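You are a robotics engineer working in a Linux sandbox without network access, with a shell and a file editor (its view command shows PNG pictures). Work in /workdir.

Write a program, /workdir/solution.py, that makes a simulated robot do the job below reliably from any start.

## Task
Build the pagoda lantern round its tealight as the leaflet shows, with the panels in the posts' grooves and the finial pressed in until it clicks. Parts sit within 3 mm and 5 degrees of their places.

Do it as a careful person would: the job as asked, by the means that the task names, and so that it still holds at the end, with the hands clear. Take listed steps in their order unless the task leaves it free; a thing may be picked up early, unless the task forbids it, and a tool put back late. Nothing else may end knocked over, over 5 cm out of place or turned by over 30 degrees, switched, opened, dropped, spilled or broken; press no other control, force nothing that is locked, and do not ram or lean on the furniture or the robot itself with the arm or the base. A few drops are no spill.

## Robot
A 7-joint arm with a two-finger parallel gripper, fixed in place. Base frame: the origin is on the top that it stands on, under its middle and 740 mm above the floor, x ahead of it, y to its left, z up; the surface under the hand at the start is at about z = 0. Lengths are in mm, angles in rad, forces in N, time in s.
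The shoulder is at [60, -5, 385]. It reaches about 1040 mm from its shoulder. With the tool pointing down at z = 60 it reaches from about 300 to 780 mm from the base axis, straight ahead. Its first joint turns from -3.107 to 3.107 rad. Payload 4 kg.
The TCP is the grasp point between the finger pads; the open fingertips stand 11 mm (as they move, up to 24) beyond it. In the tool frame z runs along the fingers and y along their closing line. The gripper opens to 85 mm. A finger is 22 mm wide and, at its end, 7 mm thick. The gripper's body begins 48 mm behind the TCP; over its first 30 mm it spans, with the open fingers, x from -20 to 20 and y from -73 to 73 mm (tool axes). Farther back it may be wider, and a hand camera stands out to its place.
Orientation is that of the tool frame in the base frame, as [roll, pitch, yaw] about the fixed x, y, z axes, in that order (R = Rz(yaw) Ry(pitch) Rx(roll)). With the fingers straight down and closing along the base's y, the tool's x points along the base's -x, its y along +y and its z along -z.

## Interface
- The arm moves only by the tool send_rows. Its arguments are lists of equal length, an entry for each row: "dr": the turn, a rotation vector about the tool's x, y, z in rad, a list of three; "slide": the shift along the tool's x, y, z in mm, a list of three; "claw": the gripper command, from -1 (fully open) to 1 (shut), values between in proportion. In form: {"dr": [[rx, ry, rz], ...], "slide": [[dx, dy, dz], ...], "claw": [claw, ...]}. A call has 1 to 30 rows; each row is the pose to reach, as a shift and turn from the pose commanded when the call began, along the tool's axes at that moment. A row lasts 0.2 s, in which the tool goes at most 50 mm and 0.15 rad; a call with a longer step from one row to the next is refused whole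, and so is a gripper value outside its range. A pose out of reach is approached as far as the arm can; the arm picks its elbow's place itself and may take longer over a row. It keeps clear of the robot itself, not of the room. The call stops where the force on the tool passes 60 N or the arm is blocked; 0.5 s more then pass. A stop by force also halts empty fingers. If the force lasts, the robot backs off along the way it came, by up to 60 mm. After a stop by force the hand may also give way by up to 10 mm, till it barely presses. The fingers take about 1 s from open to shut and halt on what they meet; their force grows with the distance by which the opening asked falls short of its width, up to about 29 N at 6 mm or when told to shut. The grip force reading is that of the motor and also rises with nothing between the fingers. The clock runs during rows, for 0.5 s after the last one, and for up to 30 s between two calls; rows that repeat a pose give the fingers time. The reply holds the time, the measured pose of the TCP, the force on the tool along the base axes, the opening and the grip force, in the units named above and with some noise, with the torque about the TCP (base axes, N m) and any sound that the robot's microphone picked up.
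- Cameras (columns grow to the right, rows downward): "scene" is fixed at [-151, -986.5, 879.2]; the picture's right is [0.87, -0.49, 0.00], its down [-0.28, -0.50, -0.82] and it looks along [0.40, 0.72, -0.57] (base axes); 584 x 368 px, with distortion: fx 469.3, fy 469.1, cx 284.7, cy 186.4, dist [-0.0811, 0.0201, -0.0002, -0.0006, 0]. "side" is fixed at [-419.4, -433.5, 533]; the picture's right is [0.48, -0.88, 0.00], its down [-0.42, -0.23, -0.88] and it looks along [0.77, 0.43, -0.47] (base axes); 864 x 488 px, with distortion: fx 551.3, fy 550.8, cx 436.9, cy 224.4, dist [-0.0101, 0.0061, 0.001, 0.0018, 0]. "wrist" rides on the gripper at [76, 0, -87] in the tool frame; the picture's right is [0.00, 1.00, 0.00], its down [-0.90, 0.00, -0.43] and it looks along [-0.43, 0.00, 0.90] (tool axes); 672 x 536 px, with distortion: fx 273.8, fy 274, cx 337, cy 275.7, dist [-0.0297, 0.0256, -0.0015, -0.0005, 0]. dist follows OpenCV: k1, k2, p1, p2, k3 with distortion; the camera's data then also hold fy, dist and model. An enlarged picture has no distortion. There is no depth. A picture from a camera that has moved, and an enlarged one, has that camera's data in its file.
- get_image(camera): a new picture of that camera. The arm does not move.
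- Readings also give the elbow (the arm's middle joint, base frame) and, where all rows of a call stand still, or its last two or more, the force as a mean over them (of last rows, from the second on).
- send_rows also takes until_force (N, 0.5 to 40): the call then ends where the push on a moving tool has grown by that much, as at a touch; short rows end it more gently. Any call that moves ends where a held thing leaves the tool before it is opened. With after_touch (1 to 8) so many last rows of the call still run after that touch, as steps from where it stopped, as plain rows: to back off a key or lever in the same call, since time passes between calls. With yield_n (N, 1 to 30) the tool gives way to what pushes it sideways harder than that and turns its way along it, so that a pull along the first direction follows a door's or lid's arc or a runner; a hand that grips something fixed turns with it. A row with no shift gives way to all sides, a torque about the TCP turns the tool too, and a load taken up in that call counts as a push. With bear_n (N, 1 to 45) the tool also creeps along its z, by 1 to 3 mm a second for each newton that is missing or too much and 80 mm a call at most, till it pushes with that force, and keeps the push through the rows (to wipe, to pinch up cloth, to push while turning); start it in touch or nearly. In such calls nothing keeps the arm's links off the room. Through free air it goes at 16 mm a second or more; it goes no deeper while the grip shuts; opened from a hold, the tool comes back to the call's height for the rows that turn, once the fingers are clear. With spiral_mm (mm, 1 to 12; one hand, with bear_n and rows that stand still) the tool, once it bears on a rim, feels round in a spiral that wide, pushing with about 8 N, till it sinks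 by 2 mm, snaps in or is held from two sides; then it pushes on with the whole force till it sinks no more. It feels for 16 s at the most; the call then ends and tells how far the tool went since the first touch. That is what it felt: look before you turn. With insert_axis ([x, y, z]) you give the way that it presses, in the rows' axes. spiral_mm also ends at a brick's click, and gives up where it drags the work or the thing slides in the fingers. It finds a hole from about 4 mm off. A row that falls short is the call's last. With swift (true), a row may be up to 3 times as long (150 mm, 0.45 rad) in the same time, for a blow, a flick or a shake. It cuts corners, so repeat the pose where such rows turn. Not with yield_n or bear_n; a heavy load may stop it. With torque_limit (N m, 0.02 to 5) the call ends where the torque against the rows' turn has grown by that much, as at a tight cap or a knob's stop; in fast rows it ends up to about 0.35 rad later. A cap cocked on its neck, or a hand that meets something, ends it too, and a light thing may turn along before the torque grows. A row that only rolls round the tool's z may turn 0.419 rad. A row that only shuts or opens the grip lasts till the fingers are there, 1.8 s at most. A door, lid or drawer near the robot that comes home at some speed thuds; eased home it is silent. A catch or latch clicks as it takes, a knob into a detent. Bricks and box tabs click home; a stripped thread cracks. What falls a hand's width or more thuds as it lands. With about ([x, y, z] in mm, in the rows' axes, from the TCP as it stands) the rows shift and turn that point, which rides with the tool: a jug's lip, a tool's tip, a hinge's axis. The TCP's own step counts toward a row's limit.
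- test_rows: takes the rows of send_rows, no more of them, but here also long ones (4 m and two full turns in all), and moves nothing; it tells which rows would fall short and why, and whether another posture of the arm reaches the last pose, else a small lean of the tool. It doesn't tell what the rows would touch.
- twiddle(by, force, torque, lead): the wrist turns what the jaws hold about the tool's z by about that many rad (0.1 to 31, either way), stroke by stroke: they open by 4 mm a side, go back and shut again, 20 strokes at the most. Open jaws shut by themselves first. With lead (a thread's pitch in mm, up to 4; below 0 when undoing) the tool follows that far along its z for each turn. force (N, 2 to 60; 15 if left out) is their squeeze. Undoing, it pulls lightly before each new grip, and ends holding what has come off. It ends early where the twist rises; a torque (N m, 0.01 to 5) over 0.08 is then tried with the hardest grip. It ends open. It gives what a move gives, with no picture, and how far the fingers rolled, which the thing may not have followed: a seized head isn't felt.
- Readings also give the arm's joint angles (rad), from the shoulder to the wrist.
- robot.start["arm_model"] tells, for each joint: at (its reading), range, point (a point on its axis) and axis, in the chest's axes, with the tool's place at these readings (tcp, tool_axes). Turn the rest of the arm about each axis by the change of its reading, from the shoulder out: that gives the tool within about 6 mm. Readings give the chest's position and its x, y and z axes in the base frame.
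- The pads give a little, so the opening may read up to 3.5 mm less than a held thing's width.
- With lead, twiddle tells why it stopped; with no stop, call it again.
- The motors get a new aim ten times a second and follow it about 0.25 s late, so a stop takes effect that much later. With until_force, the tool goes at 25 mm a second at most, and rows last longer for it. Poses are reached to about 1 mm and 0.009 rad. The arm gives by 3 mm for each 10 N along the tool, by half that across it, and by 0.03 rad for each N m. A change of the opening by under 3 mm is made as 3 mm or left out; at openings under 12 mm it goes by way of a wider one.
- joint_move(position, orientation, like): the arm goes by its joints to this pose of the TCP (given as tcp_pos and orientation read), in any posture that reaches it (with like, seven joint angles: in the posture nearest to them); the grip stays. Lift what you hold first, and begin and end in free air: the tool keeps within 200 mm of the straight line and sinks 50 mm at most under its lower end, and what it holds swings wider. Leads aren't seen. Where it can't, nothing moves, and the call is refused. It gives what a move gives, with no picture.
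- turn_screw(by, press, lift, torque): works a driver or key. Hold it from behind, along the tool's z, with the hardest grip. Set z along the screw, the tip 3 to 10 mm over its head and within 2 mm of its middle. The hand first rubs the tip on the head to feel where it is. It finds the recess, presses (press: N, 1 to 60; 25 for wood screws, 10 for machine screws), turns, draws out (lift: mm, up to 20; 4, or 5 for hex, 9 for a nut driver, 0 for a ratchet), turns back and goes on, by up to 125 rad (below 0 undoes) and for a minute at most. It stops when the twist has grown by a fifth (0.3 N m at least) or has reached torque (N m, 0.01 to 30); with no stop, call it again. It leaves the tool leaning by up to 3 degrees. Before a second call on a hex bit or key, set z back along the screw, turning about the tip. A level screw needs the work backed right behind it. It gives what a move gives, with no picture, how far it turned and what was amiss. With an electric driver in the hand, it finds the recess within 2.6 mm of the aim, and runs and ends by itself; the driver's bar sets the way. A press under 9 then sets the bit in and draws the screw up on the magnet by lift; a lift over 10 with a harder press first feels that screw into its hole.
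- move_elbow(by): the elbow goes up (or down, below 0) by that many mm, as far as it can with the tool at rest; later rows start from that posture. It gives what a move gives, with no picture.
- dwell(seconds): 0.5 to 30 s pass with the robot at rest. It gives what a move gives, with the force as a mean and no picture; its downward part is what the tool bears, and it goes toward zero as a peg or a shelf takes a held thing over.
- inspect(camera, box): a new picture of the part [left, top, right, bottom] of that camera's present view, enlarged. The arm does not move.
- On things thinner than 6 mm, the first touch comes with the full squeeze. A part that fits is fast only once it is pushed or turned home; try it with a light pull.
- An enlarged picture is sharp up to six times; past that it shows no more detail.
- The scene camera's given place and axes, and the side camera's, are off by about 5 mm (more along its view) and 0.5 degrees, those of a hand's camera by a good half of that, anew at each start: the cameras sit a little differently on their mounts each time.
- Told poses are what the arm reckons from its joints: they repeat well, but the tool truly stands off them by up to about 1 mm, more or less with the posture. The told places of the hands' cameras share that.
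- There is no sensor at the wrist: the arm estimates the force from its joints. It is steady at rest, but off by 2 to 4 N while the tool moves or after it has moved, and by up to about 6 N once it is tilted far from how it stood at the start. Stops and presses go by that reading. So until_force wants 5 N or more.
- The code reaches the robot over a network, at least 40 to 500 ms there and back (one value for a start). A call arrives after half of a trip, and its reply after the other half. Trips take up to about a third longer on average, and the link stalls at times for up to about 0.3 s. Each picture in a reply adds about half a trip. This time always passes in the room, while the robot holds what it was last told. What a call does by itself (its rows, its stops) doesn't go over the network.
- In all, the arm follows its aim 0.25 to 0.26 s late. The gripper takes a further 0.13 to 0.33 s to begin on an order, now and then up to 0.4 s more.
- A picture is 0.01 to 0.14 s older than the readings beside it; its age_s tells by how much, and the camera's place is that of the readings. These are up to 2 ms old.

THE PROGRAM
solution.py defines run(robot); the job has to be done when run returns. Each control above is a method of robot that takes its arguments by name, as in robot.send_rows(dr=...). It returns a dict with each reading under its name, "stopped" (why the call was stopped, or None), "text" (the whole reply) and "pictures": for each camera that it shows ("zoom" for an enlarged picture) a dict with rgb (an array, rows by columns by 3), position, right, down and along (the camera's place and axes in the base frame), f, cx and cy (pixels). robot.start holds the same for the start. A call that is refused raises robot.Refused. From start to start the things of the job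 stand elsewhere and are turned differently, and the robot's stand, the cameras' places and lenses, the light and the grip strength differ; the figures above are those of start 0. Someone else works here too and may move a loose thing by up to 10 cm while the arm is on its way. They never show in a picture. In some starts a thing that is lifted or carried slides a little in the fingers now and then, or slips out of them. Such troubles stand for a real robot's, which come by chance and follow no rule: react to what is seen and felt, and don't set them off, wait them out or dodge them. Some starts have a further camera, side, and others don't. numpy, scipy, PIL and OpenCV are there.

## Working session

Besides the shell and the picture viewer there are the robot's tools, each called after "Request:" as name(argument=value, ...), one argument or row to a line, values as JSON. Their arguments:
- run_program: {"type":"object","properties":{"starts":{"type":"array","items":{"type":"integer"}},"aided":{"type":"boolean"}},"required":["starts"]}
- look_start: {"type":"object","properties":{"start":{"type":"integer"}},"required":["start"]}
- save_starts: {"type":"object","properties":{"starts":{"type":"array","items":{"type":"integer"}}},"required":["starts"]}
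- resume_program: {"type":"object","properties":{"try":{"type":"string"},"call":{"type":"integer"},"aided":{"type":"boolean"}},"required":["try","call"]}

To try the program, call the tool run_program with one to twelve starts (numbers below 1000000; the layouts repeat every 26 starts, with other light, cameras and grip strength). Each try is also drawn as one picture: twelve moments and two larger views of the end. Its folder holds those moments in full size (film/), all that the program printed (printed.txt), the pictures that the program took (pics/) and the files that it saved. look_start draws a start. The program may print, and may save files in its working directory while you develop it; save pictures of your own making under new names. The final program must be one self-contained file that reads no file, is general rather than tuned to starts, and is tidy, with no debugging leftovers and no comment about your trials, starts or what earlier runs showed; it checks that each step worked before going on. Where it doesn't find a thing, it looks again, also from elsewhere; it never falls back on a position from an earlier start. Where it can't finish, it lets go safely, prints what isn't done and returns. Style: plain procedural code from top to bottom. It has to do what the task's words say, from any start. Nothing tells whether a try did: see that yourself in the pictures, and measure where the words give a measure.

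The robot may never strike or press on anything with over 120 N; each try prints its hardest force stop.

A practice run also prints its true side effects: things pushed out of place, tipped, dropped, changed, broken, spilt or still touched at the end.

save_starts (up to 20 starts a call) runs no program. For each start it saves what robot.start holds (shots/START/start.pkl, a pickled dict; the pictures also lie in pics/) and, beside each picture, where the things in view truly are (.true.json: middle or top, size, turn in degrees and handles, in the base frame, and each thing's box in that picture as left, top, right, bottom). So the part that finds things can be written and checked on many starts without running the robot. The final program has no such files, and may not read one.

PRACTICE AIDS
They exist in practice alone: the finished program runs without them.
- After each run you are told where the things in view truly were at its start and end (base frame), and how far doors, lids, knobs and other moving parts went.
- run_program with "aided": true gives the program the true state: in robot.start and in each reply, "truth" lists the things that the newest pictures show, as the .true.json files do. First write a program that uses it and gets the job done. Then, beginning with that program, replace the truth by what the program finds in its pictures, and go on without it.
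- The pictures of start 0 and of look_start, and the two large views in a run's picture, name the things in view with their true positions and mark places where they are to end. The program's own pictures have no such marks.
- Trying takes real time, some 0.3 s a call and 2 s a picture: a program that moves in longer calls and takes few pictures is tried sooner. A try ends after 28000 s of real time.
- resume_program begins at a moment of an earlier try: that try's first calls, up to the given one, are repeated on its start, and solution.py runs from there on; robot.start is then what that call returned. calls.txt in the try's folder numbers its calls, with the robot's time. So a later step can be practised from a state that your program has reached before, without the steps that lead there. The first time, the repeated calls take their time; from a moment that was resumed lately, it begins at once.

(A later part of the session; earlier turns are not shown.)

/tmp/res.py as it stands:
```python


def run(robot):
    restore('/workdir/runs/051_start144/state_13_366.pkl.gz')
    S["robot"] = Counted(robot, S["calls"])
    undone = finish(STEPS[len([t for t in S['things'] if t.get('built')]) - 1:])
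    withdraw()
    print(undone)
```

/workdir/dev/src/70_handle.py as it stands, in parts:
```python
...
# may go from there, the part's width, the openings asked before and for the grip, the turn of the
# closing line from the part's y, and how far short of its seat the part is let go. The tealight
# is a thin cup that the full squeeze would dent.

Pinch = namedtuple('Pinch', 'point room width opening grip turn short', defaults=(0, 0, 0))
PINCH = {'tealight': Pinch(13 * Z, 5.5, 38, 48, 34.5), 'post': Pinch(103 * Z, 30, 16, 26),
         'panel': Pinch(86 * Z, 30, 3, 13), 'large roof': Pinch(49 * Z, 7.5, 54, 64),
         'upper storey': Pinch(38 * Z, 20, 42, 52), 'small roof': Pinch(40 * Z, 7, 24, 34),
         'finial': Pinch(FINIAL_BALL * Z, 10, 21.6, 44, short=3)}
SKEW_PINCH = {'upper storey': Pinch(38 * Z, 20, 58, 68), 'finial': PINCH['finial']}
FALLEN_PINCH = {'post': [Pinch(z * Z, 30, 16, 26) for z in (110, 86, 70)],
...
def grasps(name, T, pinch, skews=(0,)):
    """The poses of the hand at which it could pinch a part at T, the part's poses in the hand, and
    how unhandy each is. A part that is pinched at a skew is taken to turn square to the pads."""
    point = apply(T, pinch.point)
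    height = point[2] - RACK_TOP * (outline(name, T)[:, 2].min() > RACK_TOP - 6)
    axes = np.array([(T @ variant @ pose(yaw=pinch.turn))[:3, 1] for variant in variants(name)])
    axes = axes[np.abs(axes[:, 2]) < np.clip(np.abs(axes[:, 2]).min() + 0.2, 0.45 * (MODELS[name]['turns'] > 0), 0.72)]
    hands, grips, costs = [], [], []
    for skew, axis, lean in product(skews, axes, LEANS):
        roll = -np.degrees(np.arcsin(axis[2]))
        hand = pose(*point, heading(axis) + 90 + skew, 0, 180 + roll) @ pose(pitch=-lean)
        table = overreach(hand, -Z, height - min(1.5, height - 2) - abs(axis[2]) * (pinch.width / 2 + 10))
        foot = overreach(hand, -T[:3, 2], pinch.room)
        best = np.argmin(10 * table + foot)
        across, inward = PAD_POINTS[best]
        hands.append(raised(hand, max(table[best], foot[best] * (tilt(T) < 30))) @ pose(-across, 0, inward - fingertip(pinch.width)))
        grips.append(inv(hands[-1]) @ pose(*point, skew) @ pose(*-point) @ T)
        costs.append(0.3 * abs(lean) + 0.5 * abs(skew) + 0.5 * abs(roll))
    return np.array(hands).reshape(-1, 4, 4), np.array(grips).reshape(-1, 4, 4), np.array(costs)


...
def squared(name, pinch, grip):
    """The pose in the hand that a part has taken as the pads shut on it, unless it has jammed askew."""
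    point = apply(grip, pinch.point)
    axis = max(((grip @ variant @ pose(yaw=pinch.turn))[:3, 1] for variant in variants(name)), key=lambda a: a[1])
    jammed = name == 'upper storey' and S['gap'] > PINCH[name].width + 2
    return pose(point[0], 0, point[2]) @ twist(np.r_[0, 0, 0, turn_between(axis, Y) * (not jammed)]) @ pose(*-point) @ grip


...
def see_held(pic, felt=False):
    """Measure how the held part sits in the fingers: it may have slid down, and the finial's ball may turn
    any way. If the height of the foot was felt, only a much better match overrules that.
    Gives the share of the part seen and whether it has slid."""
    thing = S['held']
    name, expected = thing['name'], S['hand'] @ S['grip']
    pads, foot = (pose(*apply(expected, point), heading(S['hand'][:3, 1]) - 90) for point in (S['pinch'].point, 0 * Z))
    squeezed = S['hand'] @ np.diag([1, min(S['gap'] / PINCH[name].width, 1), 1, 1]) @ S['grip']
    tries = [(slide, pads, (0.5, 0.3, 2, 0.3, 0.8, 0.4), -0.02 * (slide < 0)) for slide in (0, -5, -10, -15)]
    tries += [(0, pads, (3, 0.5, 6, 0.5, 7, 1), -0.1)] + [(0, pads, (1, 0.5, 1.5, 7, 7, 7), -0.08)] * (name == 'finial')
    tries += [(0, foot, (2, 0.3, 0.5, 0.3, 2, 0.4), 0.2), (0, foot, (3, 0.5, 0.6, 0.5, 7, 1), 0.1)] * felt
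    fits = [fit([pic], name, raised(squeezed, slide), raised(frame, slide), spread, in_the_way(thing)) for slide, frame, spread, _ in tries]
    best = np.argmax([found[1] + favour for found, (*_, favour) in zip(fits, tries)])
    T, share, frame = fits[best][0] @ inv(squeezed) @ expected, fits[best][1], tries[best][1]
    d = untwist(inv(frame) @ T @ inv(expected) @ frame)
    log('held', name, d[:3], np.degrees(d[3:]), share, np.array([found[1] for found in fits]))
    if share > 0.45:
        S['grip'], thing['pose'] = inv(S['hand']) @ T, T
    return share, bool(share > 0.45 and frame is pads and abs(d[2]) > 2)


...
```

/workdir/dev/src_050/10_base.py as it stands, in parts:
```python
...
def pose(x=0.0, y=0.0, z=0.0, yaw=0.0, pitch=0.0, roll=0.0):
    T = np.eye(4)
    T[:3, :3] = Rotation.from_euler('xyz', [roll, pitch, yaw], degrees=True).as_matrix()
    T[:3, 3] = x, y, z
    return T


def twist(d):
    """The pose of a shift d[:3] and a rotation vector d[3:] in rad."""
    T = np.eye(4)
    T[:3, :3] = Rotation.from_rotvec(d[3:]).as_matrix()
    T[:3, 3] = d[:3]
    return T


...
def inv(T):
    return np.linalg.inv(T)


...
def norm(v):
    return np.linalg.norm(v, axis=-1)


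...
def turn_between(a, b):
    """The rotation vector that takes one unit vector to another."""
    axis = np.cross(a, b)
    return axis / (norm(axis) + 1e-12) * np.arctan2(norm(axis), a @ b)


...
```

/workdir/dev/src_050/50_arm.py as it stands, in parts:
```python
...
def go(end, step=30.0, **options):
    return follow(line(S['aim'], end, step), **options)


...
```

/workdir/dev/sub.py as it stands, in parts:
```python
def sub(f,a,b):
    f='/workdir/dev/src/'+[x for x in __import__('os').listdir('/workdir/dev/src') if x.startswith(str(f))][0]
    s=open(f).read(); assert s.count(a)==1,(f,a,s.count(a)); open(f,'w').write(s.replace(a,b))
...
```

```bash
cd /workdir; cat dev/src/80_run.py; cat dev/sub.py; cat dev/final.sh; cat dev/build.sh
```

```text
# ---------------------------------------------------------------- the job
# A step: the part, the part below that shows its place best, its poses in that one's frame, how deep it
# goes in, and how far back, outward and up from its way in it is held so that the hand's camera sees both.

POSTS = [pose(yaw=90 * k) @ pose(SOCKET_AT, SOCKET_AT, SOCKET_FLOOR) for k in range(4)]
PANELS = [pose(yaw=90 * k) @ pose(0, SOCKET_AT, PLINTH_TOP) for k in range(4)]
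POST_TOP = SOCKET_FLOOR + POST_LENGTH
STEPS = ([('tealight', 'plinth', [pose(z=RECESS_FLOOR)], PLINTH_TOP - RECESS_FLOOR, (0, 0, 22))]
         + [('post', 'plinth', POSTS, PLINTH_TOP - SOCKET_FLOOR, (20, 0, 16))] * 4
         + [('panel', 'plinth', PANELS, POST_TOP - PLINTH_TOP, (15, 36, 30))] * 4
         + [('large roof', 'plinth', [pose(z=POST_TOP - 7)], 7, (70, 0, 25)),
            ('upper storey', 'large roof', [pose(z=45)], 9, (10, 0, 22)),
            ('small roof', 'large roof', [pose(z=88.5)], 7, (55, 0, 20)),
            ('finial', 'small roof', [pose(z=35)], 10, (0, 0, 16))])


def begin(robot):
    S.clear()
    S.update(robot=robot, claw=-1.0, held=None, clicked=False, things=[], racks=[], wide=[], margin=MARGIN,
             filled=np.ones(MAP_CELLS, bool), table=np.zeros(MAP_CELLS[:2], bool), model=robot.start['arm_model'])
    S['filled'][box_distance(grid_points(CELL, 80), np.eye(4), STAND) < 50] = False
    note(dict(robot.start, **{'joint angles': S['model']['at']}))
    shots = robot.start['pictures']
    S['mount'] = S['told mount'] = inv(S['hand']) @ camera_pose(shots['wrist'])
    S['lens'] = picture(shots['wrist'], True)
    S['fixed'] = [picture(shots[name], False) for name in shots if name != 'wrist']
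    for pic in S['fixed']:
        pic['wood'] = wood_colour(pic)
    map_walls(S['fixed'])
    carve(S['fixed'])
    draw_in()
    S['wood'] = wood_colour(snap())


def find_kit():
    """Find the plinth, set the hand's camera right by it, and find the parts. False if there is no plinth."""
    pics = survey()
    find('plinth', 1, pics)
    for _ in range(4):
        plinth = loose('plinth')
        if plinth and calibrate(plinth[0]):
            plinth[0]['built'] = True
            break
        forget(plinth)
        find_again('plinth', plinth[0]['pose'][:3, 3] if plinth else None)
    else:
        return False
    for name, count in KIT.items():
        if name != 'plinth':
            find(name, count, pics)
    carve(chain(S['fixed'], map(slimmed, S['wide'])))
    make_room(built('plinth')[0])
    return True


def look_round(thing):
    """Map what stands near a thing, the wooden holder included."""
    if look_down_on(middle(thing), 300):
        pic = wide_picture()
        if not loose('holder'):
            find('holder', 1, [pic], middle(thing), 150)


def free_spots(thing):
    """Points on bare table with room for a thing, the nearest first, and those close by the lantern last."""
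    size = norm(np.ptp(outline(thing['name'], np.eye(4)), axis=0)[:2 if 'roof' in thing['name'] else 3]) / 2
    ground = grid_points(40).reshape(-1, 3)
    ground = ground[(np.abs(norm(ground - SHOULDER * (1, 1, 0)) - 440) < 140) & (ground[:, 0] > 100)]
    rings = [ground + (r * np.cos(a), r * np.sin(a), 18) for r in (0, size / 2 + 15, size + 30) for a in np.arange(8) * np.pi / 4]
    ground = ground[room_at(np.array(rings), np.zeros(len(ground)), (thing,)).min(axis=0) > 12]
    cramped = norm(ground - built('plinth')[0]['pose'][:3, 3]) < 170 + size
    return ground[np.argsort(norm(ground - middle(thing)) + 300 * cramped)]


def rests_at(spot, rests):
    """The poses in which a part lies on that spot in one of these ways."""
    return [pose(*spot, yaw) @ rest for rest in rests for yaw in range(0, 360, 30)]


def alike(name, poses):
    """Those poses and the ones that look the same."""
    poses = poses + [end_for_end(name, T) for T in poses if name in LENGTH]
    return [T @ variant for T in poses for variant in variants(name)]


def set_down(T):
    """Put the held part on the table at that pose. False if it has not come to rest there."""
    thing, out = S['held'], inv(S['grip'])
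    if travel(raised(T, 30) @ out) and holding():
        see_held(snap(outline(thing['name'], S['hand'] @ S['grip'], 8)))
        out = inv(S['grip'])
        follow([raised(T, h) @ out for h in np.r_[25:5:-5, 5:-8:-1]], until_force=6)
        height = (S['hand'] @ S['grip'])[2, 3] - T[2, 3]
        log('set down', height)
        if holding() and height < 10:
            let_go()
            thing['pose'] = T
            return True
        go(raised(S['aim'], 25), 5)
    return False


def shift(thing, goals, rise):
    """Move a thing that can't be brought to its goal as it lies to a spot from which it can.
    Gives 'shifted', 'stuck' if there is no way, or what went wrong."""
    name, holds, way = thing['name'], holds_on(thing, True), None
    forget([thing])
    for spot, rest in product(free_spots(thing)[:60:4] if holds else (), LIES[name]):
        there = [dict(name=name, pose=T) for T in rests_at(spot, [rest])]
        onward = sorted(filter(None, (plan(other, holds_on(other), goals, rise) for other in there)), key=lambda way: way.cost)
        onward = alike(name, [way.thing['pose'] for way in onward if way.cost < onward[0].cost + 25][:8])
        way = plan(thing, holds, onward, 30) if onward else None
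        if way:
            break
    S['things'].append(thing)
    outcome = take(way) if way else 'stuck'
    if outcome == 'held':
        outcome = 'shifted' if set_down(onward[way.goal]) else 'lost'
    return outcome


def put_back(thing):
    """Set the held part down on a free spot, as it rests best or else as it is held."""
    held = S['hand'] @ S['grip']
    points = outline(thing['name'], held)
    as_held = shifted(held, -np.r_[points.mean(axis=0)[:2], points[:, 2].min()])
    for rests, spot in product((LIES[thing['name']], [as_held]), free_spots(thing)[:40:4]):
        poses = alike(thing['name'], rests_at(spot, rests))
        cost = place_trouble(poses, S['grip'][None], thing, S['pinch'], 30)[0]
        if not holding() or (cost.min() < np.inf and set_down(poses[cost.argmin()])):
            break


def build(name, base_name, places, depth, view):
    """Take one part of a kind, a fallen one first, and put it in one of the places that are still empty."""
    base = built(base_name)[0]
    places = [local for local in places if all(norm((base['pose'] @ local - other['pose'])[:3, 3]) > 15 for other in built(name))]
    options = [local @ variant for local in places for variant in variants(name)]
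    thing, looked, outcomes, rise = None, False, [], depth + view[2]
    while len(outcomes) < 8 and outcomes.count('stuck') < 2 and (loose(name) or find_again(name, None)):
        if name in ('tealight', 'finial') and not looked:
            looked = True
            look_round(loose(name)[0])
        goals = [base['pose'] @ option for option in options]
        parts = [part for part in loose(name) if part is thing] or loose(name)
        ways = filter(None, (plan(part, holds_on(part), goals, rise) for part in parts))
        way = min(ways, key=lambda way: way.cost + 100 * in_rack(way.thing), default=None)
        if not way and not looked:
            looked = True
            look_round(parts[0])
            look_round(base)
            continue
        thing = way.thing if way else parts[0]
        outcome = take(way) if way else shift(thing, goals, rise)
        if outcome == 'held':
            outcome = put(base, options[way.goal], depth, view)
        if outcome == 'placed':
            thing['built'], S['margin'] = True, MARGIN
            return True
        S['margin'] = SLIM_MARGIN
        if holding():
            put_back(thing)
            if holding():
                return False
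            find_lantern()
            outcome = 'lost'
        outcomes.append(outcome)
        if outcome in ('lost', 'moved', 'stuck'):
            forget([thing] if outcome == 'lost' else loose(name))
            find_again(name, middle(thing))
    return False


def site_trouble(T):
    """How awkward the worst of the lantern's lower parts is to place with the plinth at T."""
    worst = 0
    for name, _, places, depth, view in STEPS[1], STEPS[5], STEPS[9]:
        _, grips, cost = grasps(name, np.eye(4), PINCH[name])
        cost = cost[:, None] + place_trouble([T @ local for local in places], grips, dict(name=name), PINCH[name], depth + view[2])
        worst = max(worst, cost.min(axis=0).max())
    return worst


def fingertip_poses(point, leans):
    """Poses of the shut hand that have its lowest corner level with the point and its tips round it."""
    bearing = heading(point - SHOULDER)
    return np.array([hand_pose(point + 11 * np.sin(np.radians(abs(lean))) * Z, bearing + spin, lean) @ pose(z=-fingertip(0))
                     for lean in leans for spin in (0, 30, -30, 60, -60, 90, -90, 120, -120, 150, -150)])


def way_to_room(plinth):
    """The shift that would give the plinth a much better site, or None."""
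    everything, S['things'] = S['things'], [thing for thing in S['things'] if thing is not plinth]
    rim = apply(plinth['pose'], [(x, y, 20) for x in (-68, 0, 68) for y in (-68, 0, 68)])
    now, best = site_trouble(plinth['pose']), None
    for distance in (40, 80, 120):
        moves = [pose(yaw=a)[:3, 0] * distance for a in range(0, 360, 20)] if now > 45 and not best else ()
        moves = [d for d in moves if room_at(np.vstack([rim + d / 2, rim + d]), np.zeros(18)).min() > 12]
        best = min(filter(lambda p: p[0] < min(now - 20, 80), ((site_trouble(shifted(plinth['pose'], d)), d) for d in moves)),
                   key=lambda p: p[0], default=best)
    S['things'] = everything
    log('site', now, best)


def make_room(plinth):
    """Where the robot's stand leaves no room to build, slide the plinth a little, by a fingertip in its recess."""
    for _ in range(2):
        way = way_to_room(plinth)
        if way is None:
            return
        goal, stroke = shifted(plinth['pose'], way), way * (1 + 10 / norm(way))
        hands = fingertip_poses(apply(plinth['pose'], (RECESS_FLOOR + 1.5) * Z), (0, 12, -12, 22, -22, 30, -30))
        cost = sum(trouble(pose(*end) @ hands, plinth, Pinch(Z, 0, 0, 0), 30) for end in (0 * stroke, stroke))
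        hand = hands[cost.argmin()]
        set_gap(0)
        if cost.min() < np.inf and travel(raised(hand, 25)):
            go(hand, 4, until_force=7)
            log('in recess', S['hand'][:3, 3] - hand[:3, 3], S['reply']['wrist_force'])
            if norm(S['hand'][:3, 3] - hand[:3, 3]) < 3:
                go(shifted(S['aim'], stroke), 4, until_force=28)
                log('slid', S['hand'][:3, 3] - hand[:3, 3], S['reply']['wrist_force'])
                plinth['pose'] = goal
            go(raised(S['aim'], 30), 6)
        set_gap(85)
        if find_lantern() and norm((plinth['pose'] - goal)[:3, 3]) < 15:
            return


def withdraw():
    """Lower whatever is still held till it rests and let it go; then take the hand up and away."""
    if holding():
        foot = outline(S['held']['name'], S['hand'] @ S['grip'])[:, 2].min()
        go(raised(S['aim'], -foot - 3), 4, until_force=6)
        let_go()
    bearing = polar(S['hand'])[0]
    first_clear(from_polar(np.array([(bearing * share, 400, 440, 0, 0, 0) for share in (1, 0.5, 0)])))


def finish(steps):
    """Carry out the steps in their order. Gives what is left undone."""
    for done, step in enumerate(steps):
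        checkpoint(len([t for t in S['things'] if t.get('built')]))  # dev
        if not build(*step):
            return 'not in place: ' + ', '.join(left[0] for left in steps[done:])
    checkpoint(len([t for t in S['things'] if t.get('built')]))  # dev
    return None if press_home(built('finial')[0]) else 'the finial was not heard to click'


def run(robot):
    robot = Counted(robot)  # dev
    begin(robot)
    try:
        undone = finish(STEPS) if find_kit() else 'the plinth was not found, so nothing is built'
    except (robot.Refused, ArithmeticError, LookupError, ValueError) as error:
        undone = f'the lantern is unfinished, as the work broke off with {error!r}'
    withdraw()
    report()  # dev
    print('Not done: ' + undone if undone else 'The lantern is built and the finial clicked.')
def sub(f,a,b):
    f='/workdir/dev/src/'+[x for x in __import__('os').listdir('/workdir/dev/src') if x.startswith(str(f))][0]
    s=open(f).read(); assert s.count(a)==1,(f,a,s.count(a)); open(f,'w').write(s.replace(a,b))
def between(f,a,b,new):
    f='/workdir/dev/src/'+[x for x in __import__('os').listdir('/workdir/dev/src') if x.startswith(str(f))][0]
    s=open(f).read(); i=s.index(a); j=s.index(b,i) if b else len(s); open(f,'w').write(s[:i]+new+s[j:])
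#!/bin/bash
# strips the dev lines -> solution.py
cd /workdir; python3 - <<'P'
import glob,re,ast
src=''.join(open(f).read() for f in sorted(glob.glob('dev/src/[0-9]*.py')) if '89_log' not in f)
lines=[l for l in src.split('\n') if not re.match(r'\s*log\(',l) and not l.endswith('# dev')]
open('solution.py','w').write('\n'.join(lines).rstrip('\n')+'\n')
tree=ast.parse(open('solution.py').read())
names={n.id for n in ast.walk(tree) if isinstance(n,ast.Name) and isinstance(n.ctx,ast.Load)}
for f in tree.body:
    if isinstance(f,ast.FunctionDef):
        if f.name not in names and f.name!='run': print('unused def',f.name)
        st={n.id for n in ast.walk(f) if isinstance(n,ast.Name) and isinstance(n.ctx,ast.Store)}|{a.arg for a in f.args.args}
        ld={n.id for n in ast.walk(f) if isinstance(n,ast.Name) and isinstance(n.ctx,ast.Load)}
        if st-ld-{'_'}: print('unused in',f.name,st-ld-{'_'})
    elif isinstance(f,ast.Assign):
        for n in ast.walk(f):
            if isinstance(n,ast.Name) and isinstance(n.ctx,ast.Store) and n.id not in names: print('unused const',n.id)
for bad in ('desc','log','true_of','checkpoint','open'):
    if bad in names: print('LEFT',bad)
P
python3 -m py_compile solution.py && wc -l solution.py
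#!/bin/bash
# usage: build.sh [extra files]  -> solution.py
cd /workdir; cat dev/src/[0-9]*.py "$@" > solution.py; python3 -m py_compile solution.py && wc -l solution.py
```

```bash
cd /workdir; cat dev/src/10_base.py dev/src/20_models.py; cat dev/t38.py; cat dev/resume.sh
```

```text
"""Build the pagoda lantern: tealight, posts, panels, large roof, upper storey, small roof, finial.

Lengths are in mm and angles in degrees unless a name says otherwise. A pose is a 4 x 4 matrix in
the base frame. A part's own frame has its origin in the middle of its foot and z upward.
"""
from collections import namedtuple
from itertools import chain, product

import cv2
import numpy as np
from scipy import ndimage, optimize
from scipy.spatial.transform import Rotation

S = {}


# ---------------------------------------------------------------- poses

def pose(x=0.0, y=0.0, z=0.0, yaw=0.0, pitch=0.0, roll=0.0):
    T = np.eye(4)
    T[:3, :3] = Rotation.from_euler('xyz', [roll, pitch, yaw], degrees=True).as_matrix()
    T[:3, 3] = x, y, z
    return T


def twist(d):
    """The pose of a shift d[:3] and a rotation vector d[3:] in rad."""
    T = np.eye(4)
    T[:3, :3] = Rotation.from_rotvec(d[3:]).as_matrix()
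    T[:3, 3] = d[:3]
    return T


def untwist(T):
    return np.r_[T[:3, 3], Rotation.from_matrix(T[:3, :3]).as_rotvec()]


def inv(T):
    return np.linalg.inv(T)


def apply(T, points):
    return np.asarray(points, float) @ T[:3, :3].T + T[:3, 3]


def shifted(T, d):
    T = T.copy()
    T[:3, 3] += d
    return T


def raised(T, dz):
    return shifted(T, (0, 0, dz))


def heading(v):
    return float(np.degrees(np.arctan2(v[1], v[0])))


def wrap(angle, period=360.0):
    return (angle + period / 2) % period - period / 2


def norm(v):
    return np.linalg.norm(v, axis=-1)


def tilt(T):
    return float(np.degrees(np.arccos(np.clip(T[2, 2], -1, 1))))


def turn_between(a, b):
    """The rotation vector that takes one unit vector to another."""
    axis = np.cross(a, b)
    return axis / (norm(axis) + 1e-12) * np.arctan2(norm(axis), a @ b)


def hand_pose(point, yaw, lean):
    """Fingers down, the camera's side toward yaw; a positive lean lowers the camera's side."""
    return pose(*point, yaw, lean, 180)


# ---------------------------------------------------------------- the kit's shapes
# An edge is a row: point, direction, the normals of its two faces, its rounding, and its kind.
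# PLAIN edges show as a change of shade, OUTLINE edges also change colour where they bound the
# part in the picture, RIM edges always change colour toward their second face, and SMOOTH
# edges show only where they bound the part.

PLAIN, OUTLINE, RIM, SMOOTH = range(4)
X, Y, Z = np.eye(3)

PLINTH_TOP, SOCKET_AT, SOCKET_FLOOR, RECESS_FLOOR = 24.0, 44.1, 8.0, 18.0
POST_LENGTH, PANEL_WIDTH, PANEL_HEIGHT = 116.0, 79.0, 98.0
RACK_FLOOR, RACK_TOP = 8.0, 26.0
FINIAL_BALL = 21.3


def edge(points, face_a, face_b, kind, step=2.0, rounding=0.0):
    points = np.array(points, float)
    along = np.r_[0, np.cumsum(norm(np.diff(points, axis=0)))]
    count = max(1, int(round(along[-1] / step)))
    ends = np.array([np.interp(np.linspace(0, along[-1], count + 1), along, c) for c in points.T]).T
    way = np.diff(ends, axis=0)
    rest = np.r_[face_a, face_b, rounding, kind]
    return np.hstack([(ends[1:] + ends[:-1]) / 2, way / norm(way)[:, None], np.tile(rest, (count, 1))])


def repeated(rows, times):
    """The edges together with their copies turned round the part's axis."""
    rows = np.vstack(rows)
    copies = []
    for k in range(times):
        copy = rows.copy()
        copy[:, :12] = apply(pose(yaw=360.0 * k / times), rows[:, :12].reshape(-1, 3)).reshape(-1, 12)
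        copies.append(copy)
    return np.vstack(copies)


def moved(rows, d):
    return rows + np.r_[d, np.zeros(11)]


def square(half, z, face_a, face_b, kind, step=2.0, rounding=0.0):
    end = half - 0.8
    return repeated([edge([(half, -end, z), (half, end, z)], face_a, face_b, kind, step, rounding)], 4)


def circle(radius, z, face_a, face_b, kind, count, rounding=0.0):
    return repeated([edge([(radius, -0.1, z), (radius, 0.1, z)], face_a, face_b, kind, 1, rounding)], count)


def block(half_x, half_y, low, high, x=0.0, y=0.0):
    """A box as its middle and half sizes."""
    return np.array([x, y, (low + high) / 2, half_x, half_y, (high - low) / 2])


def plinth_model():
    socket = moved(square(8.5, PLINTH_TOP, Z, -X, RIM, 1.5), (SOCKET_AT, SOCKET_AT, 0))
    return dict(edges=np.vstack([square(68, PLINTH_TOP, Z, X, RIM, 3), repeated([socket], 4),
                                 circle(20.15, PLINTH_TOP, Z, -X, RIM, 40)]),
                solids=[block(68, 68, 0, PLINTH_TOP)], colour='pale', turns=4)


def tealight_model(top=17.0, radius=19.0):
    flame = [(22.5, 3.75), (24.5, 3.65), (26.5, 3.2), (28.5, 2.55), (30.5, 1.8), (32.3, 0.95)]
    side = edge([(radius, 0, 1.5), (radius, 0, top - 1)], *[pose(yaw=a)[:3, 0] for a in (-3.75, 3.75)], SMOOTH, 1.5)
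    return dict(edges=np.vstack([circle(radius, top, Z, X, OUTLINE, 72), circle(radius, 0.8, -Z, X, OUTLINE, 72),
                                 circle(17, top, Z, Z, PLAIN, 36), repeated([side], 48)]),
                balls=np.array(flame), solids=[block(13.4, 13.4, 0, top - 1)],
                hull=[block(19, 8, 0, top), block(8, 19, 0, top), block(15, 15, 0, top), block(4, 4, top, 33)],
                colour='pale', turns=0)


def post_model(rounding=0.9):
    rows = [edge([(8, 8, 2), (8, 8, POST_LENGTH - 2)], X, Y, OUTLINE, 2.5, rounding)]
    for z, face in ((POST_LENGTH, Z), (0, -Z)):
        for s in (1, -1):
            rows.append(edge([(8, 3 * s, z), (8, 7 * s, z)], face, X, OUTLINE, 0.7, rounding))
            rows.append(edge([(4.8, 2 * s, z), (7, 2 * s, z)], face, -s * Y, PLAIN, 0.8, rounding))
        rows.append(edge([(4.05, -1.5, z), (4.05, 1.5, z)], face, X, PLAIN, 0.75))
    corners = [block(2.6, 2.6, 0.4, POST_LENGTH - 0.4, 5 * a, 5 * b) for a in (1, -1) for b in (1, -1)]
    return dict(edges=repeated(rows, 4), solids=corners + [block(4, 4, 0, POST_LENGTH)],
                hull=[block(8, 8, 0, POST_LENGTH)], colour='navy', turns=4)


def panel_model():
    w, h, t = PANEL_WIDTH / 2, PANEL_HEIGHT, 1.5
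    rows = []
    for z, face in ((h, Z), (0, -Z)):
        rows.append(edge([(1 - w, t, z), (w - 1, t, z)], face, Y, OUTLINE, 2))
        rows.append(edge([(w, -1.0, z), (w, 1.0, z)], face, X, OUTLINE, 0.12))
    for s in (1, -1):
        rows.append(edge([(w, s * t, 1), (w, s * t, h - 1)], X, s * Y, OUTLINE, 2.5))
    return dict(edges=repeated(rows, 2), solids=[block(w, t, 0, h)], colour='pale', turns=2)


def roof_model(half, eave, sweep, neck, top, collar, hole, flare, lip, bevel=0.6, power=3.0):
    """half, eave, sweep: the eaves' half width, height and rise at the corners; neck, top, collar:
    the collar's foot, top and half width; hole, flare: its opening's half width and chamfer."""
    u = np.linspace(-0.98, 0.98, 25)
    line = np.c_[np.full(25, half), half * u, eave + sweep * np.abs(u) ** power]
    rows = [edge(line, Z, X, RIM, half / 25),
            edge([(collar, collar, neck + 1), (collar, collar, top - 1)], X, Y, PLAIN, 2)]
    edges = np.vstack([repeated(rows, 4), square(collar, top, Z, X, PLAIN, collar / 8, bevel),
                       square(collar, neck, X, X, PLAIN, collar / 6),
                       square(hole, top - flare, Z, -X, RIM, max(hole / 8, 0.8))])
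    steps = [block(collar + f * (half - collar), collar + f * (half - collar), eave - 2, eave + g * (neck - eave))
             for f, g in ((0.15, 0.7), (0.35, 0.4), (0.6, 0.15))]
    opening = hole + flare
    walls = [block((collar - opening) / 2, collar - 0.3, neck, top - 0.3, s * (collar + opening) / 2 - 0.3 * s)
             for s in (1, -1)]
    walls += [w[[1, 0, 2, 4, 3, 5]] for w in walls]
    return dict(edges=edges, solids=steps + walls + [block(half - 0.5, half - 0.5, eave - 2.5, eave - 0.5)],
                hull=steps + [block(half, half, eave - 3, eave + sweep), block(collar, collar, 0, top),
                              block(lip, lip, 0, eave)], colour='pale', turns=4)


def storey_model(bevel=1.2):
    slope = (X + Z) / np.sqrt(2)
    rows = [edge([(21, 21, 2.5), (21, 21, 47.5)], X, Y, OUTLINE)]
    rings = [square(21 - bevel, 50, Z, slope, OUTLINE), square(21, 50 - bevel, slope, X, OUTLINE),
             square(21 - bevel, 0, -Z, slope * (1, 1, -1), OUTLINE), square(21, bevel, slope * (1, 1, -1), X, OUTLINE)]
    return dict(edges=np.vstack([repeated(rows, 4)] + rings),
                solids=[block(21, 21, bevel, 50 - bevel), block(21 - bevel, 21 - bevel, 0, 50)],
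                colour='pale', turns=4)


def finial_model():
    """The finial is turned on a lathe: its outline is that of a chain of balls (height, radius)."""
    balls = [(4.2, 4), (5.6, 4), (7, 4), (FINIAL_BALL, 10.8), (36.4, 6.8), (41.3, 3.5), (43, 2.8), (44.8, 2), (47, 1.05)]
    return dict(edges=np.vstack([circle(8, 10.1, -Z, X, OUTLINE, 36), circle(2.7, 0, -Z, X, OUTLINE, 16)]),
                balls=np.array(balls, float), solids=[block(5.6, 5.6, 10.3, 14)],
                hull=[block(4, 4, 0, 10), block(9, 9, 10, 31), block(5, 5, 31, 47)], colour='gold', turns=0)


def holder_model():
    """The wooden block with a hole that is screwed to the table."""
    return dict(edges=np.vstack([square(24, 20, Z, X, PLAIN), circle(4.8, 20, Z, -X, PLAIN, 24)]),
                solids=[block(24, 24, 0, 20)], colour='pit', turns=4)


MODELS = {'plinth': plinth_model(), 'tealight': tealight_model(), 'post': post_model(), 'panel': panel_model(),
          'large roof': roof_model(78, 11, 8.5, 39, 54, 27, 21.5, 0.6, 58.5, 0.0),
          'upper storey': storey_model(),
          'small roof': roof_model(52, 10, 6, 31, 45, 12, 4.25, 1.7, 27.5, 0.3),
          'finial': finial_model(), 'holder': holder_model()}
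# The robot's stand: its plate and the head of its mast as boxes, its round parts as x, y, radius and height.
PLATE, MAST_HEAD = block(108, 177, 68, 101, 12, 43), block(55, 55, 790, 900, -35, 180)
COLUMNS = np.array([(-53, 180, 30, 900), (-53, 180, 44, 116), (0, 0, 108, 68), (60, 0, 50, 440)])
STAND = np.array([PLATE] + [block(radius, radius, 0, min(top, 300), x, y) for x, y, radius, top in COLUMNS])
KIT = {'plinth': 1, 'large roof': 1, 'small roof': 1, 'panel': 4, 'post': 4, 'upper storey': 1, 'tealight': 1, 'finial': 1}
LENGTH = {'post': POST_LENGTH, 'panel': PANEL_HEIGHT, 'upper storey': 50}  # of the parts whose ends are alike


def variants(name):
    """The turns that leave a part looking the same."""
    turns = MODELS[name]['turns'] or 16
    return [pose(yaw=360.0 * k / turns) for k in range(turns)]


def end_for_end(name, T):
    return T @ pose(z=LENGTH[name], roll=180)
import sys
exec(open('/workdir/dev/st.py').read())
def log(*a): pass
rng=np.random.default_rng(1)
for run in sys.argv[1:]:
    state(run,'13'); S['margin']=SLIM_MARGIN
    f=loose('finial')[0]
    def best(h): return min((k[4].min() for k in h),default=np.inf)
    own=(round(best(holds_on(f)),1),round(best(holds_on(f,True)),1))
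    forget([f]); n=np.zeros(3,int)
    while n[0]<40:
        p=np.r_[rng.uniform(0,750),rng.uniform(-500,650),0]
        if norm(p-SHOULDER*(1,1,0))>720: continue
        t=dict(name='finial',pose=pose(*p,rng.uniform(0,360))@LIES['finial'][0])
        if room_at(outline('finial',t['pose'])+(0,0,6),np.zeros(24)).min()<0: continue
        n+=(1,best(holds_on(t))<np.inf,best(holds_on(t,True))<np.inf)
    print(run,own,n)
#!/bin/bash
# usage: resume.sh state-file  -> solution.py that goes on from that state
cd /workdir; cat > /tmp/res.py <<EOT


def run(robot):
    restore('/workdir/$1')
    S["robot"] = Counted(robot, S["calls"])
    undone = finish(STEPS[len([t for t in S['things'] if t.get('built')]) - 1:])
    withdraw()
    print(undone)
EOT
dev/build.sh /tmp/res.py
```

```bash
cd /workdir; cp -r dev/src dev/src_052; python3 - <<'P'
exec(open('dev/sub.py').read())
sub('70',"""# closing line from the part's y, and how far short of its seat the part is let go. The tealight
# is a thin cup that the full squeeze would dent.
""","""# closing line from the part's y, how far short of its seat the part is let go, and the skew that it
# can keep between the pads. The tealight is a thin cup that the full squeeze would dent.
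""")
sub('70',"'point room width opening grip turn short', defaults=(0, 0, 0))","'point room width opening grip turn short play', defaults=(0, 0, 0, 0))")
sub('70',"'finial': PINCH['finial']}","'finial': PINCH['finial']._replace(play=16)}")
sub('70',"A part that is pinched at a skew is taken to turn square to the pads.","A part that is pinched at a skew is taken to turn toward the pads.")
sub('70',"        grips.append(inv(hands[-1]) @ pose(*point, skew) @ pose(*-point) @ T)","        grips.append(inv(hands[-1]) @ pose(*point, skew - np.clip(skew, -pinch.play, pinch.play)) @ pose(*-point) @ T)")
sub('70',"""    return pose(point[0], 0, point[2]) @ twist(np.r_[0, 0, 0, turn_between(axis, Y) * (not jammed)]) @ pose(*-point) @ grip
""","""    turn = turn_between(axis, Y) * (not jammed)
    turn *= max(1 - np.radians(pinch.play) / (norm(turn) + 1e-9), 0)
    return pose(point[0], 0, point[2]) @ twist(np.r_[0, 0, 0, turn]) @ pose(*-point) @ grip
""")
sub('70',"(1, 0.5, 1.5, 7, 7, 7), -0.08)]","(1, 0.5, 1.5, 7, 7, 7), -0.1)]")
P
ls runs/051_start144/*.gz runs/048_start110/*.gz; dev/resume.sh runs/051_start144/state_13_366.pkl.gz
```

```text
runs/048_start110/state_10_335.pkl.gz
runs/048_start110/state_11_356.pkl.gz
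runs/048_start110/state_12_379.pkl.gz
runs/048_start110/state_13_405.pkl.gz
runs/048_start110/state_14_617.pkl.gz
runs/048_start110/state_1_110.pkl.gz
runs/048_start110/state_2_134.pkl.gz
runs/048_start110/state_3_156.pkl.gz
runs/048_start110/state_4_184.pkl.gz
runs/048_start110/state_5_211.pkl.gz
runs/048_start110/state_6_245.pkl.gz
runs/048_start110/state_7_266.pkl.gz
runs/048_start110/state_8_287.pkl.gz
runs/048_start110/state_9_314.pkl.gz
runs/048_start110/state_scene_591.pkl.gz
runs/051_start144/state_10_307.pkl.gz
runs/051_start144/state_11_325.pkl.gz
runs/051_start144/state_12_343.pkl.gz
runs/051_start144/state_13_366.pkl.gz
runs/051_start144/state_1_111.pkl.gz
runs/051_start144/state_2_142.pkl.gz
runs/051_start144/state_3_160.pkl.gz
runs/051_start144/state_4_177.pkl.gz
runs/051_start144/state_5_194.pkl.gz
runs/051_start144/state_6_211.pkl.gz
runs/051_start144/state_7_229.pkl.gz
runs/051_start144/state_8_246.pkl.gz
runs/051_start144/state_9_288.pkl.gz
runs/051_start144/state_scene_504.pkl.gz
runs/051_start144/state_scene_521.pkl.gz
runs/051_start144/state_scene_613.pkl.gz
2166 solution.py
```

Request:
resume_program(
  try="051_start144",
  call=366,
)

```text
start 144: the program ran to its end; ended at 948 s after 57 calls; force stops 0; side effects: none; picture: runs/053_start144/film.png
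truly, at the start (base frame, mm): lantern plinth middle [159.0, 333.0, 12.0], turned -4.0 degrees; battery tealight middle [225.0, -45.0, 17.0], turned -158.0 degrees; grooved post middle [345.0, 651.0, 66.0], turned -90.0 degrees; fretwork panel middle [185.0, 636.0, 57.0], turned -90.0 degrees; grooved post middle [345.0, 597.0, 66.0], turned -90.0 degrees; fretwork panel middle [185.0, 524.0, 57.0], turned -90.0 degrees; grooved post middle [345.0, 543.0, 66.0], turned -90.0 degrees; fretwork panel middle [265.0, 636.0, 57.0], turned -90.0 degrees; grooved post middle [345.0, 489.0, 66.0], turned -90.0 degrees; fretwork panel middle [265.0, 524.0, 57.0], turned -90.0 degrees; large roof middle [513.0, 175.0, 27.0], turned 168.0 degrees; upper storey middle [558.0, 33.0, 25.0], turned 79.0 degrees; small roof middle [195.0, -232.0, 23.0], turned -75.0 degrees; brass finial middle [327.0, -271.0, 10.0], turned -125.0 degrees
truly, at the end (base frame, mm): lantern plinth middle [159.0, 333.0, 12.0], turned -4.0 degrees; battery tealight middle [159.0, 333.0, 35.0], turned 18.0 degrees; grooved post middle [112.0, 292.0, 66.0], turned 176.0 degrees; fretwork panel middle [163.0, 377.0, 73.0], turned 176.0 degrees; grooved post middle [206.0, 374.0, 66.0], turned -94.0 degrees; fretwork panel middle [203.0, 330.0, 73.0], turned -94.0 degrees; grooved post middle [200.0, 285.0, 66.0], turned -94.0 degrees; fretwork panel middle [156.0, 288.0, 73.0], turned 176.0 degrees; grooved post middle [118.0, 380.0, 66.0], turned -94.0 degrees; fretwork panel middle [115.0, 336.0, 73.0], turned -94.0 degrees; large roof middle [159.0, 333.0, 144.0], turned -94.0 degrees; upper storey middle [159.0, 334.0, 187.0], turned 176.0 degrees; small roof middle [158.0, 334.0, 228.0],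 turned 176.0 degrees; brass finial middle [158.0, 334.0, 264.0], turned -20.0 degrees
None
```

```bash
cd /workdir; cut -c1-220 runs/053_start144/printed.txt | head -50
```

```text
None
```

```bash
cd /workdir; ls runs/053_start144/ | head -20; cat dev/ev.sh; cut -c1-200 runs/053_start144/log.txt | head -50
```

```text
calls.txt
film
film.png
fits.pkl
joints.txt
log.txt
pics
printed.txt
solution.py
state_13_366.pkl.gz
state_14_412.pkl.gz
#!/bin/bash
# usage: ev.sh run  -> notable events of each start
for d in /workdir/runs/$1_start*; do echo "== $(basename $d) $(tail -n1 $d/log.txt | cut -c1-40) | $(tail -n1 $d/printed.txt | cut -c1-100)"; grep -E "LOST|MISSED|NO ROUTE|TAKE FAILED|REPLY|lantern|set down|NOTE" $d/log.txt | grep -vE "'heard': 'snap'|None \{'hardest press|as much as was asked" | sed 's/  */ /g; s/the commanded pose now.*got//' | cut -c1-${W:-170} | head -n ${2:-8}; done
[374 825 2] examine holder [ 245. -350.    0.] -> [ 240.42 -353.77    0.03    0.     -0.01   50.31] 0.1
[374 825 2] plan finial cost 63.47 pick [-49. 347.  28. -21.  19.  49.] place [ 71. 352. 293.  74.  20. 105.]
[374 825 2] plan finial cost 43.22 pick [-48. 343.  27. -45.  10.  78.] place [ 71. 352. 296.  57.  16. 105.]
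[374 825 2] plan finial cost 43.23 pick [-48. 337.  27. -44. -14. 108.] place [ 71. 352. 296.  57.  16. 105.]
[374 825 2] plan finial cost 53.45 pick [-49. 335.  29. -11. -12. -41.] place [  71.  337.  291.   77.  -44. -120.]
[374 825 3] plan finial cost 43.71 pick [ -51.  333.   27.   36.  -29. -129.] place [ 71. 352. 296.  57.  16. 105.]
[374 825 3] plan finial cost 50.16 pick [-52. 339.  27.  46.  -7. -98.] place [ 71. 352. 296.  57.  16. 105.]
[374 825 3] plan finial cost 34.39 pick [-44. 387.  28. -27.  20.  54.] place [-48. 342.  58. -34.   7.  78.]
[374 825 3] plan finial cost 35.2 pick [-44. 383.  28. -21.   5.  76.] place [-49. 344.  58. -20.  10.  65.]
[378 838 3] take finial [ 350.83 -266.74   17.12  179.94   74.71    9.49] moved [-0.46  0.18 -1.69] 0.94 true None
[382 846 3] gap 21.1 39.2 [-0.29  0.01 -0.5 ]
[385 850 4] held finial [-0.84  0.13  0.28] [ 0.  0. -0.] 1.0 [1.   0.98 0.2  0.2  0.98 1.  ]
[386 854 4] set down 1.13
[388 858 4] plan finial cost 43.05 pick [-52. 339.  27.  46.  -7. -98.] place [ 71. 352. 296.  57.  16. 105.]
[393 871 4] take finial [ 296.47 -250.08   16.99  179.97   74.29   30.52] moved [-1.02 -0.36  1.15] 0.8 true None
[397 879 4] gap 21.1 38.7 [ 0.21 -0.26 -0.04]
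[405 907 5] held finial [0.43 0.15 0.79] [-0.09  0.51 -0.  ] 0.9 [0.9  0.88 0.83 0.45 0.63 0.89]
[405 907 6] base small roof [158.47 333.1  206.58  -0.44  -0.19 -94.22] [0.02 0.62 0.54] 0.7
[407 911 6]   lined up [ 0.25 -0.01] [-0.33  0.05  0.28]
[408 915 6]   lowered [ 0.57 -0.28  2.36] [-0.03  0.07 -0.09] True [-1.1, -0.5, 1.1]
[409 917 6]   lowered [ 0.63 -0.29  2.33] [-0.08 -0.45  0.01] True [-0.6, -0.6, 3.2]
[412 921 6] placed finial [ 0.25 -0.01  0.37  0.04 -0.07  0.  ] 0.9 true None
[416 931 6] finial [157.89 333.04 242.13   0.52  -0.12 175.78] 0.97
[418 936 6] touch [ 0.22  0.33 -0.97] [0.8, 0.2, 1.1]
[419 938 6] press 3.0 [ 0.12  1.03 -1.47] [0.4, -0.6, 6.7] False
[420 940 6] press 5.0 [ 0.52  0.73 -1.77] [0.2, -0.4, 15.3] False
[421 940 6] REPLY send_rows None {'heard': 'snap'}
[421 943 6] press 7.0 [ 0.12  0.73 -2.77] [-0.3, -1.4, 25.5] True
```

```bash
cd /workdir; dev/build.sh; cp solution.py dev/good_054.py
```

```text
2158 solution.py
```

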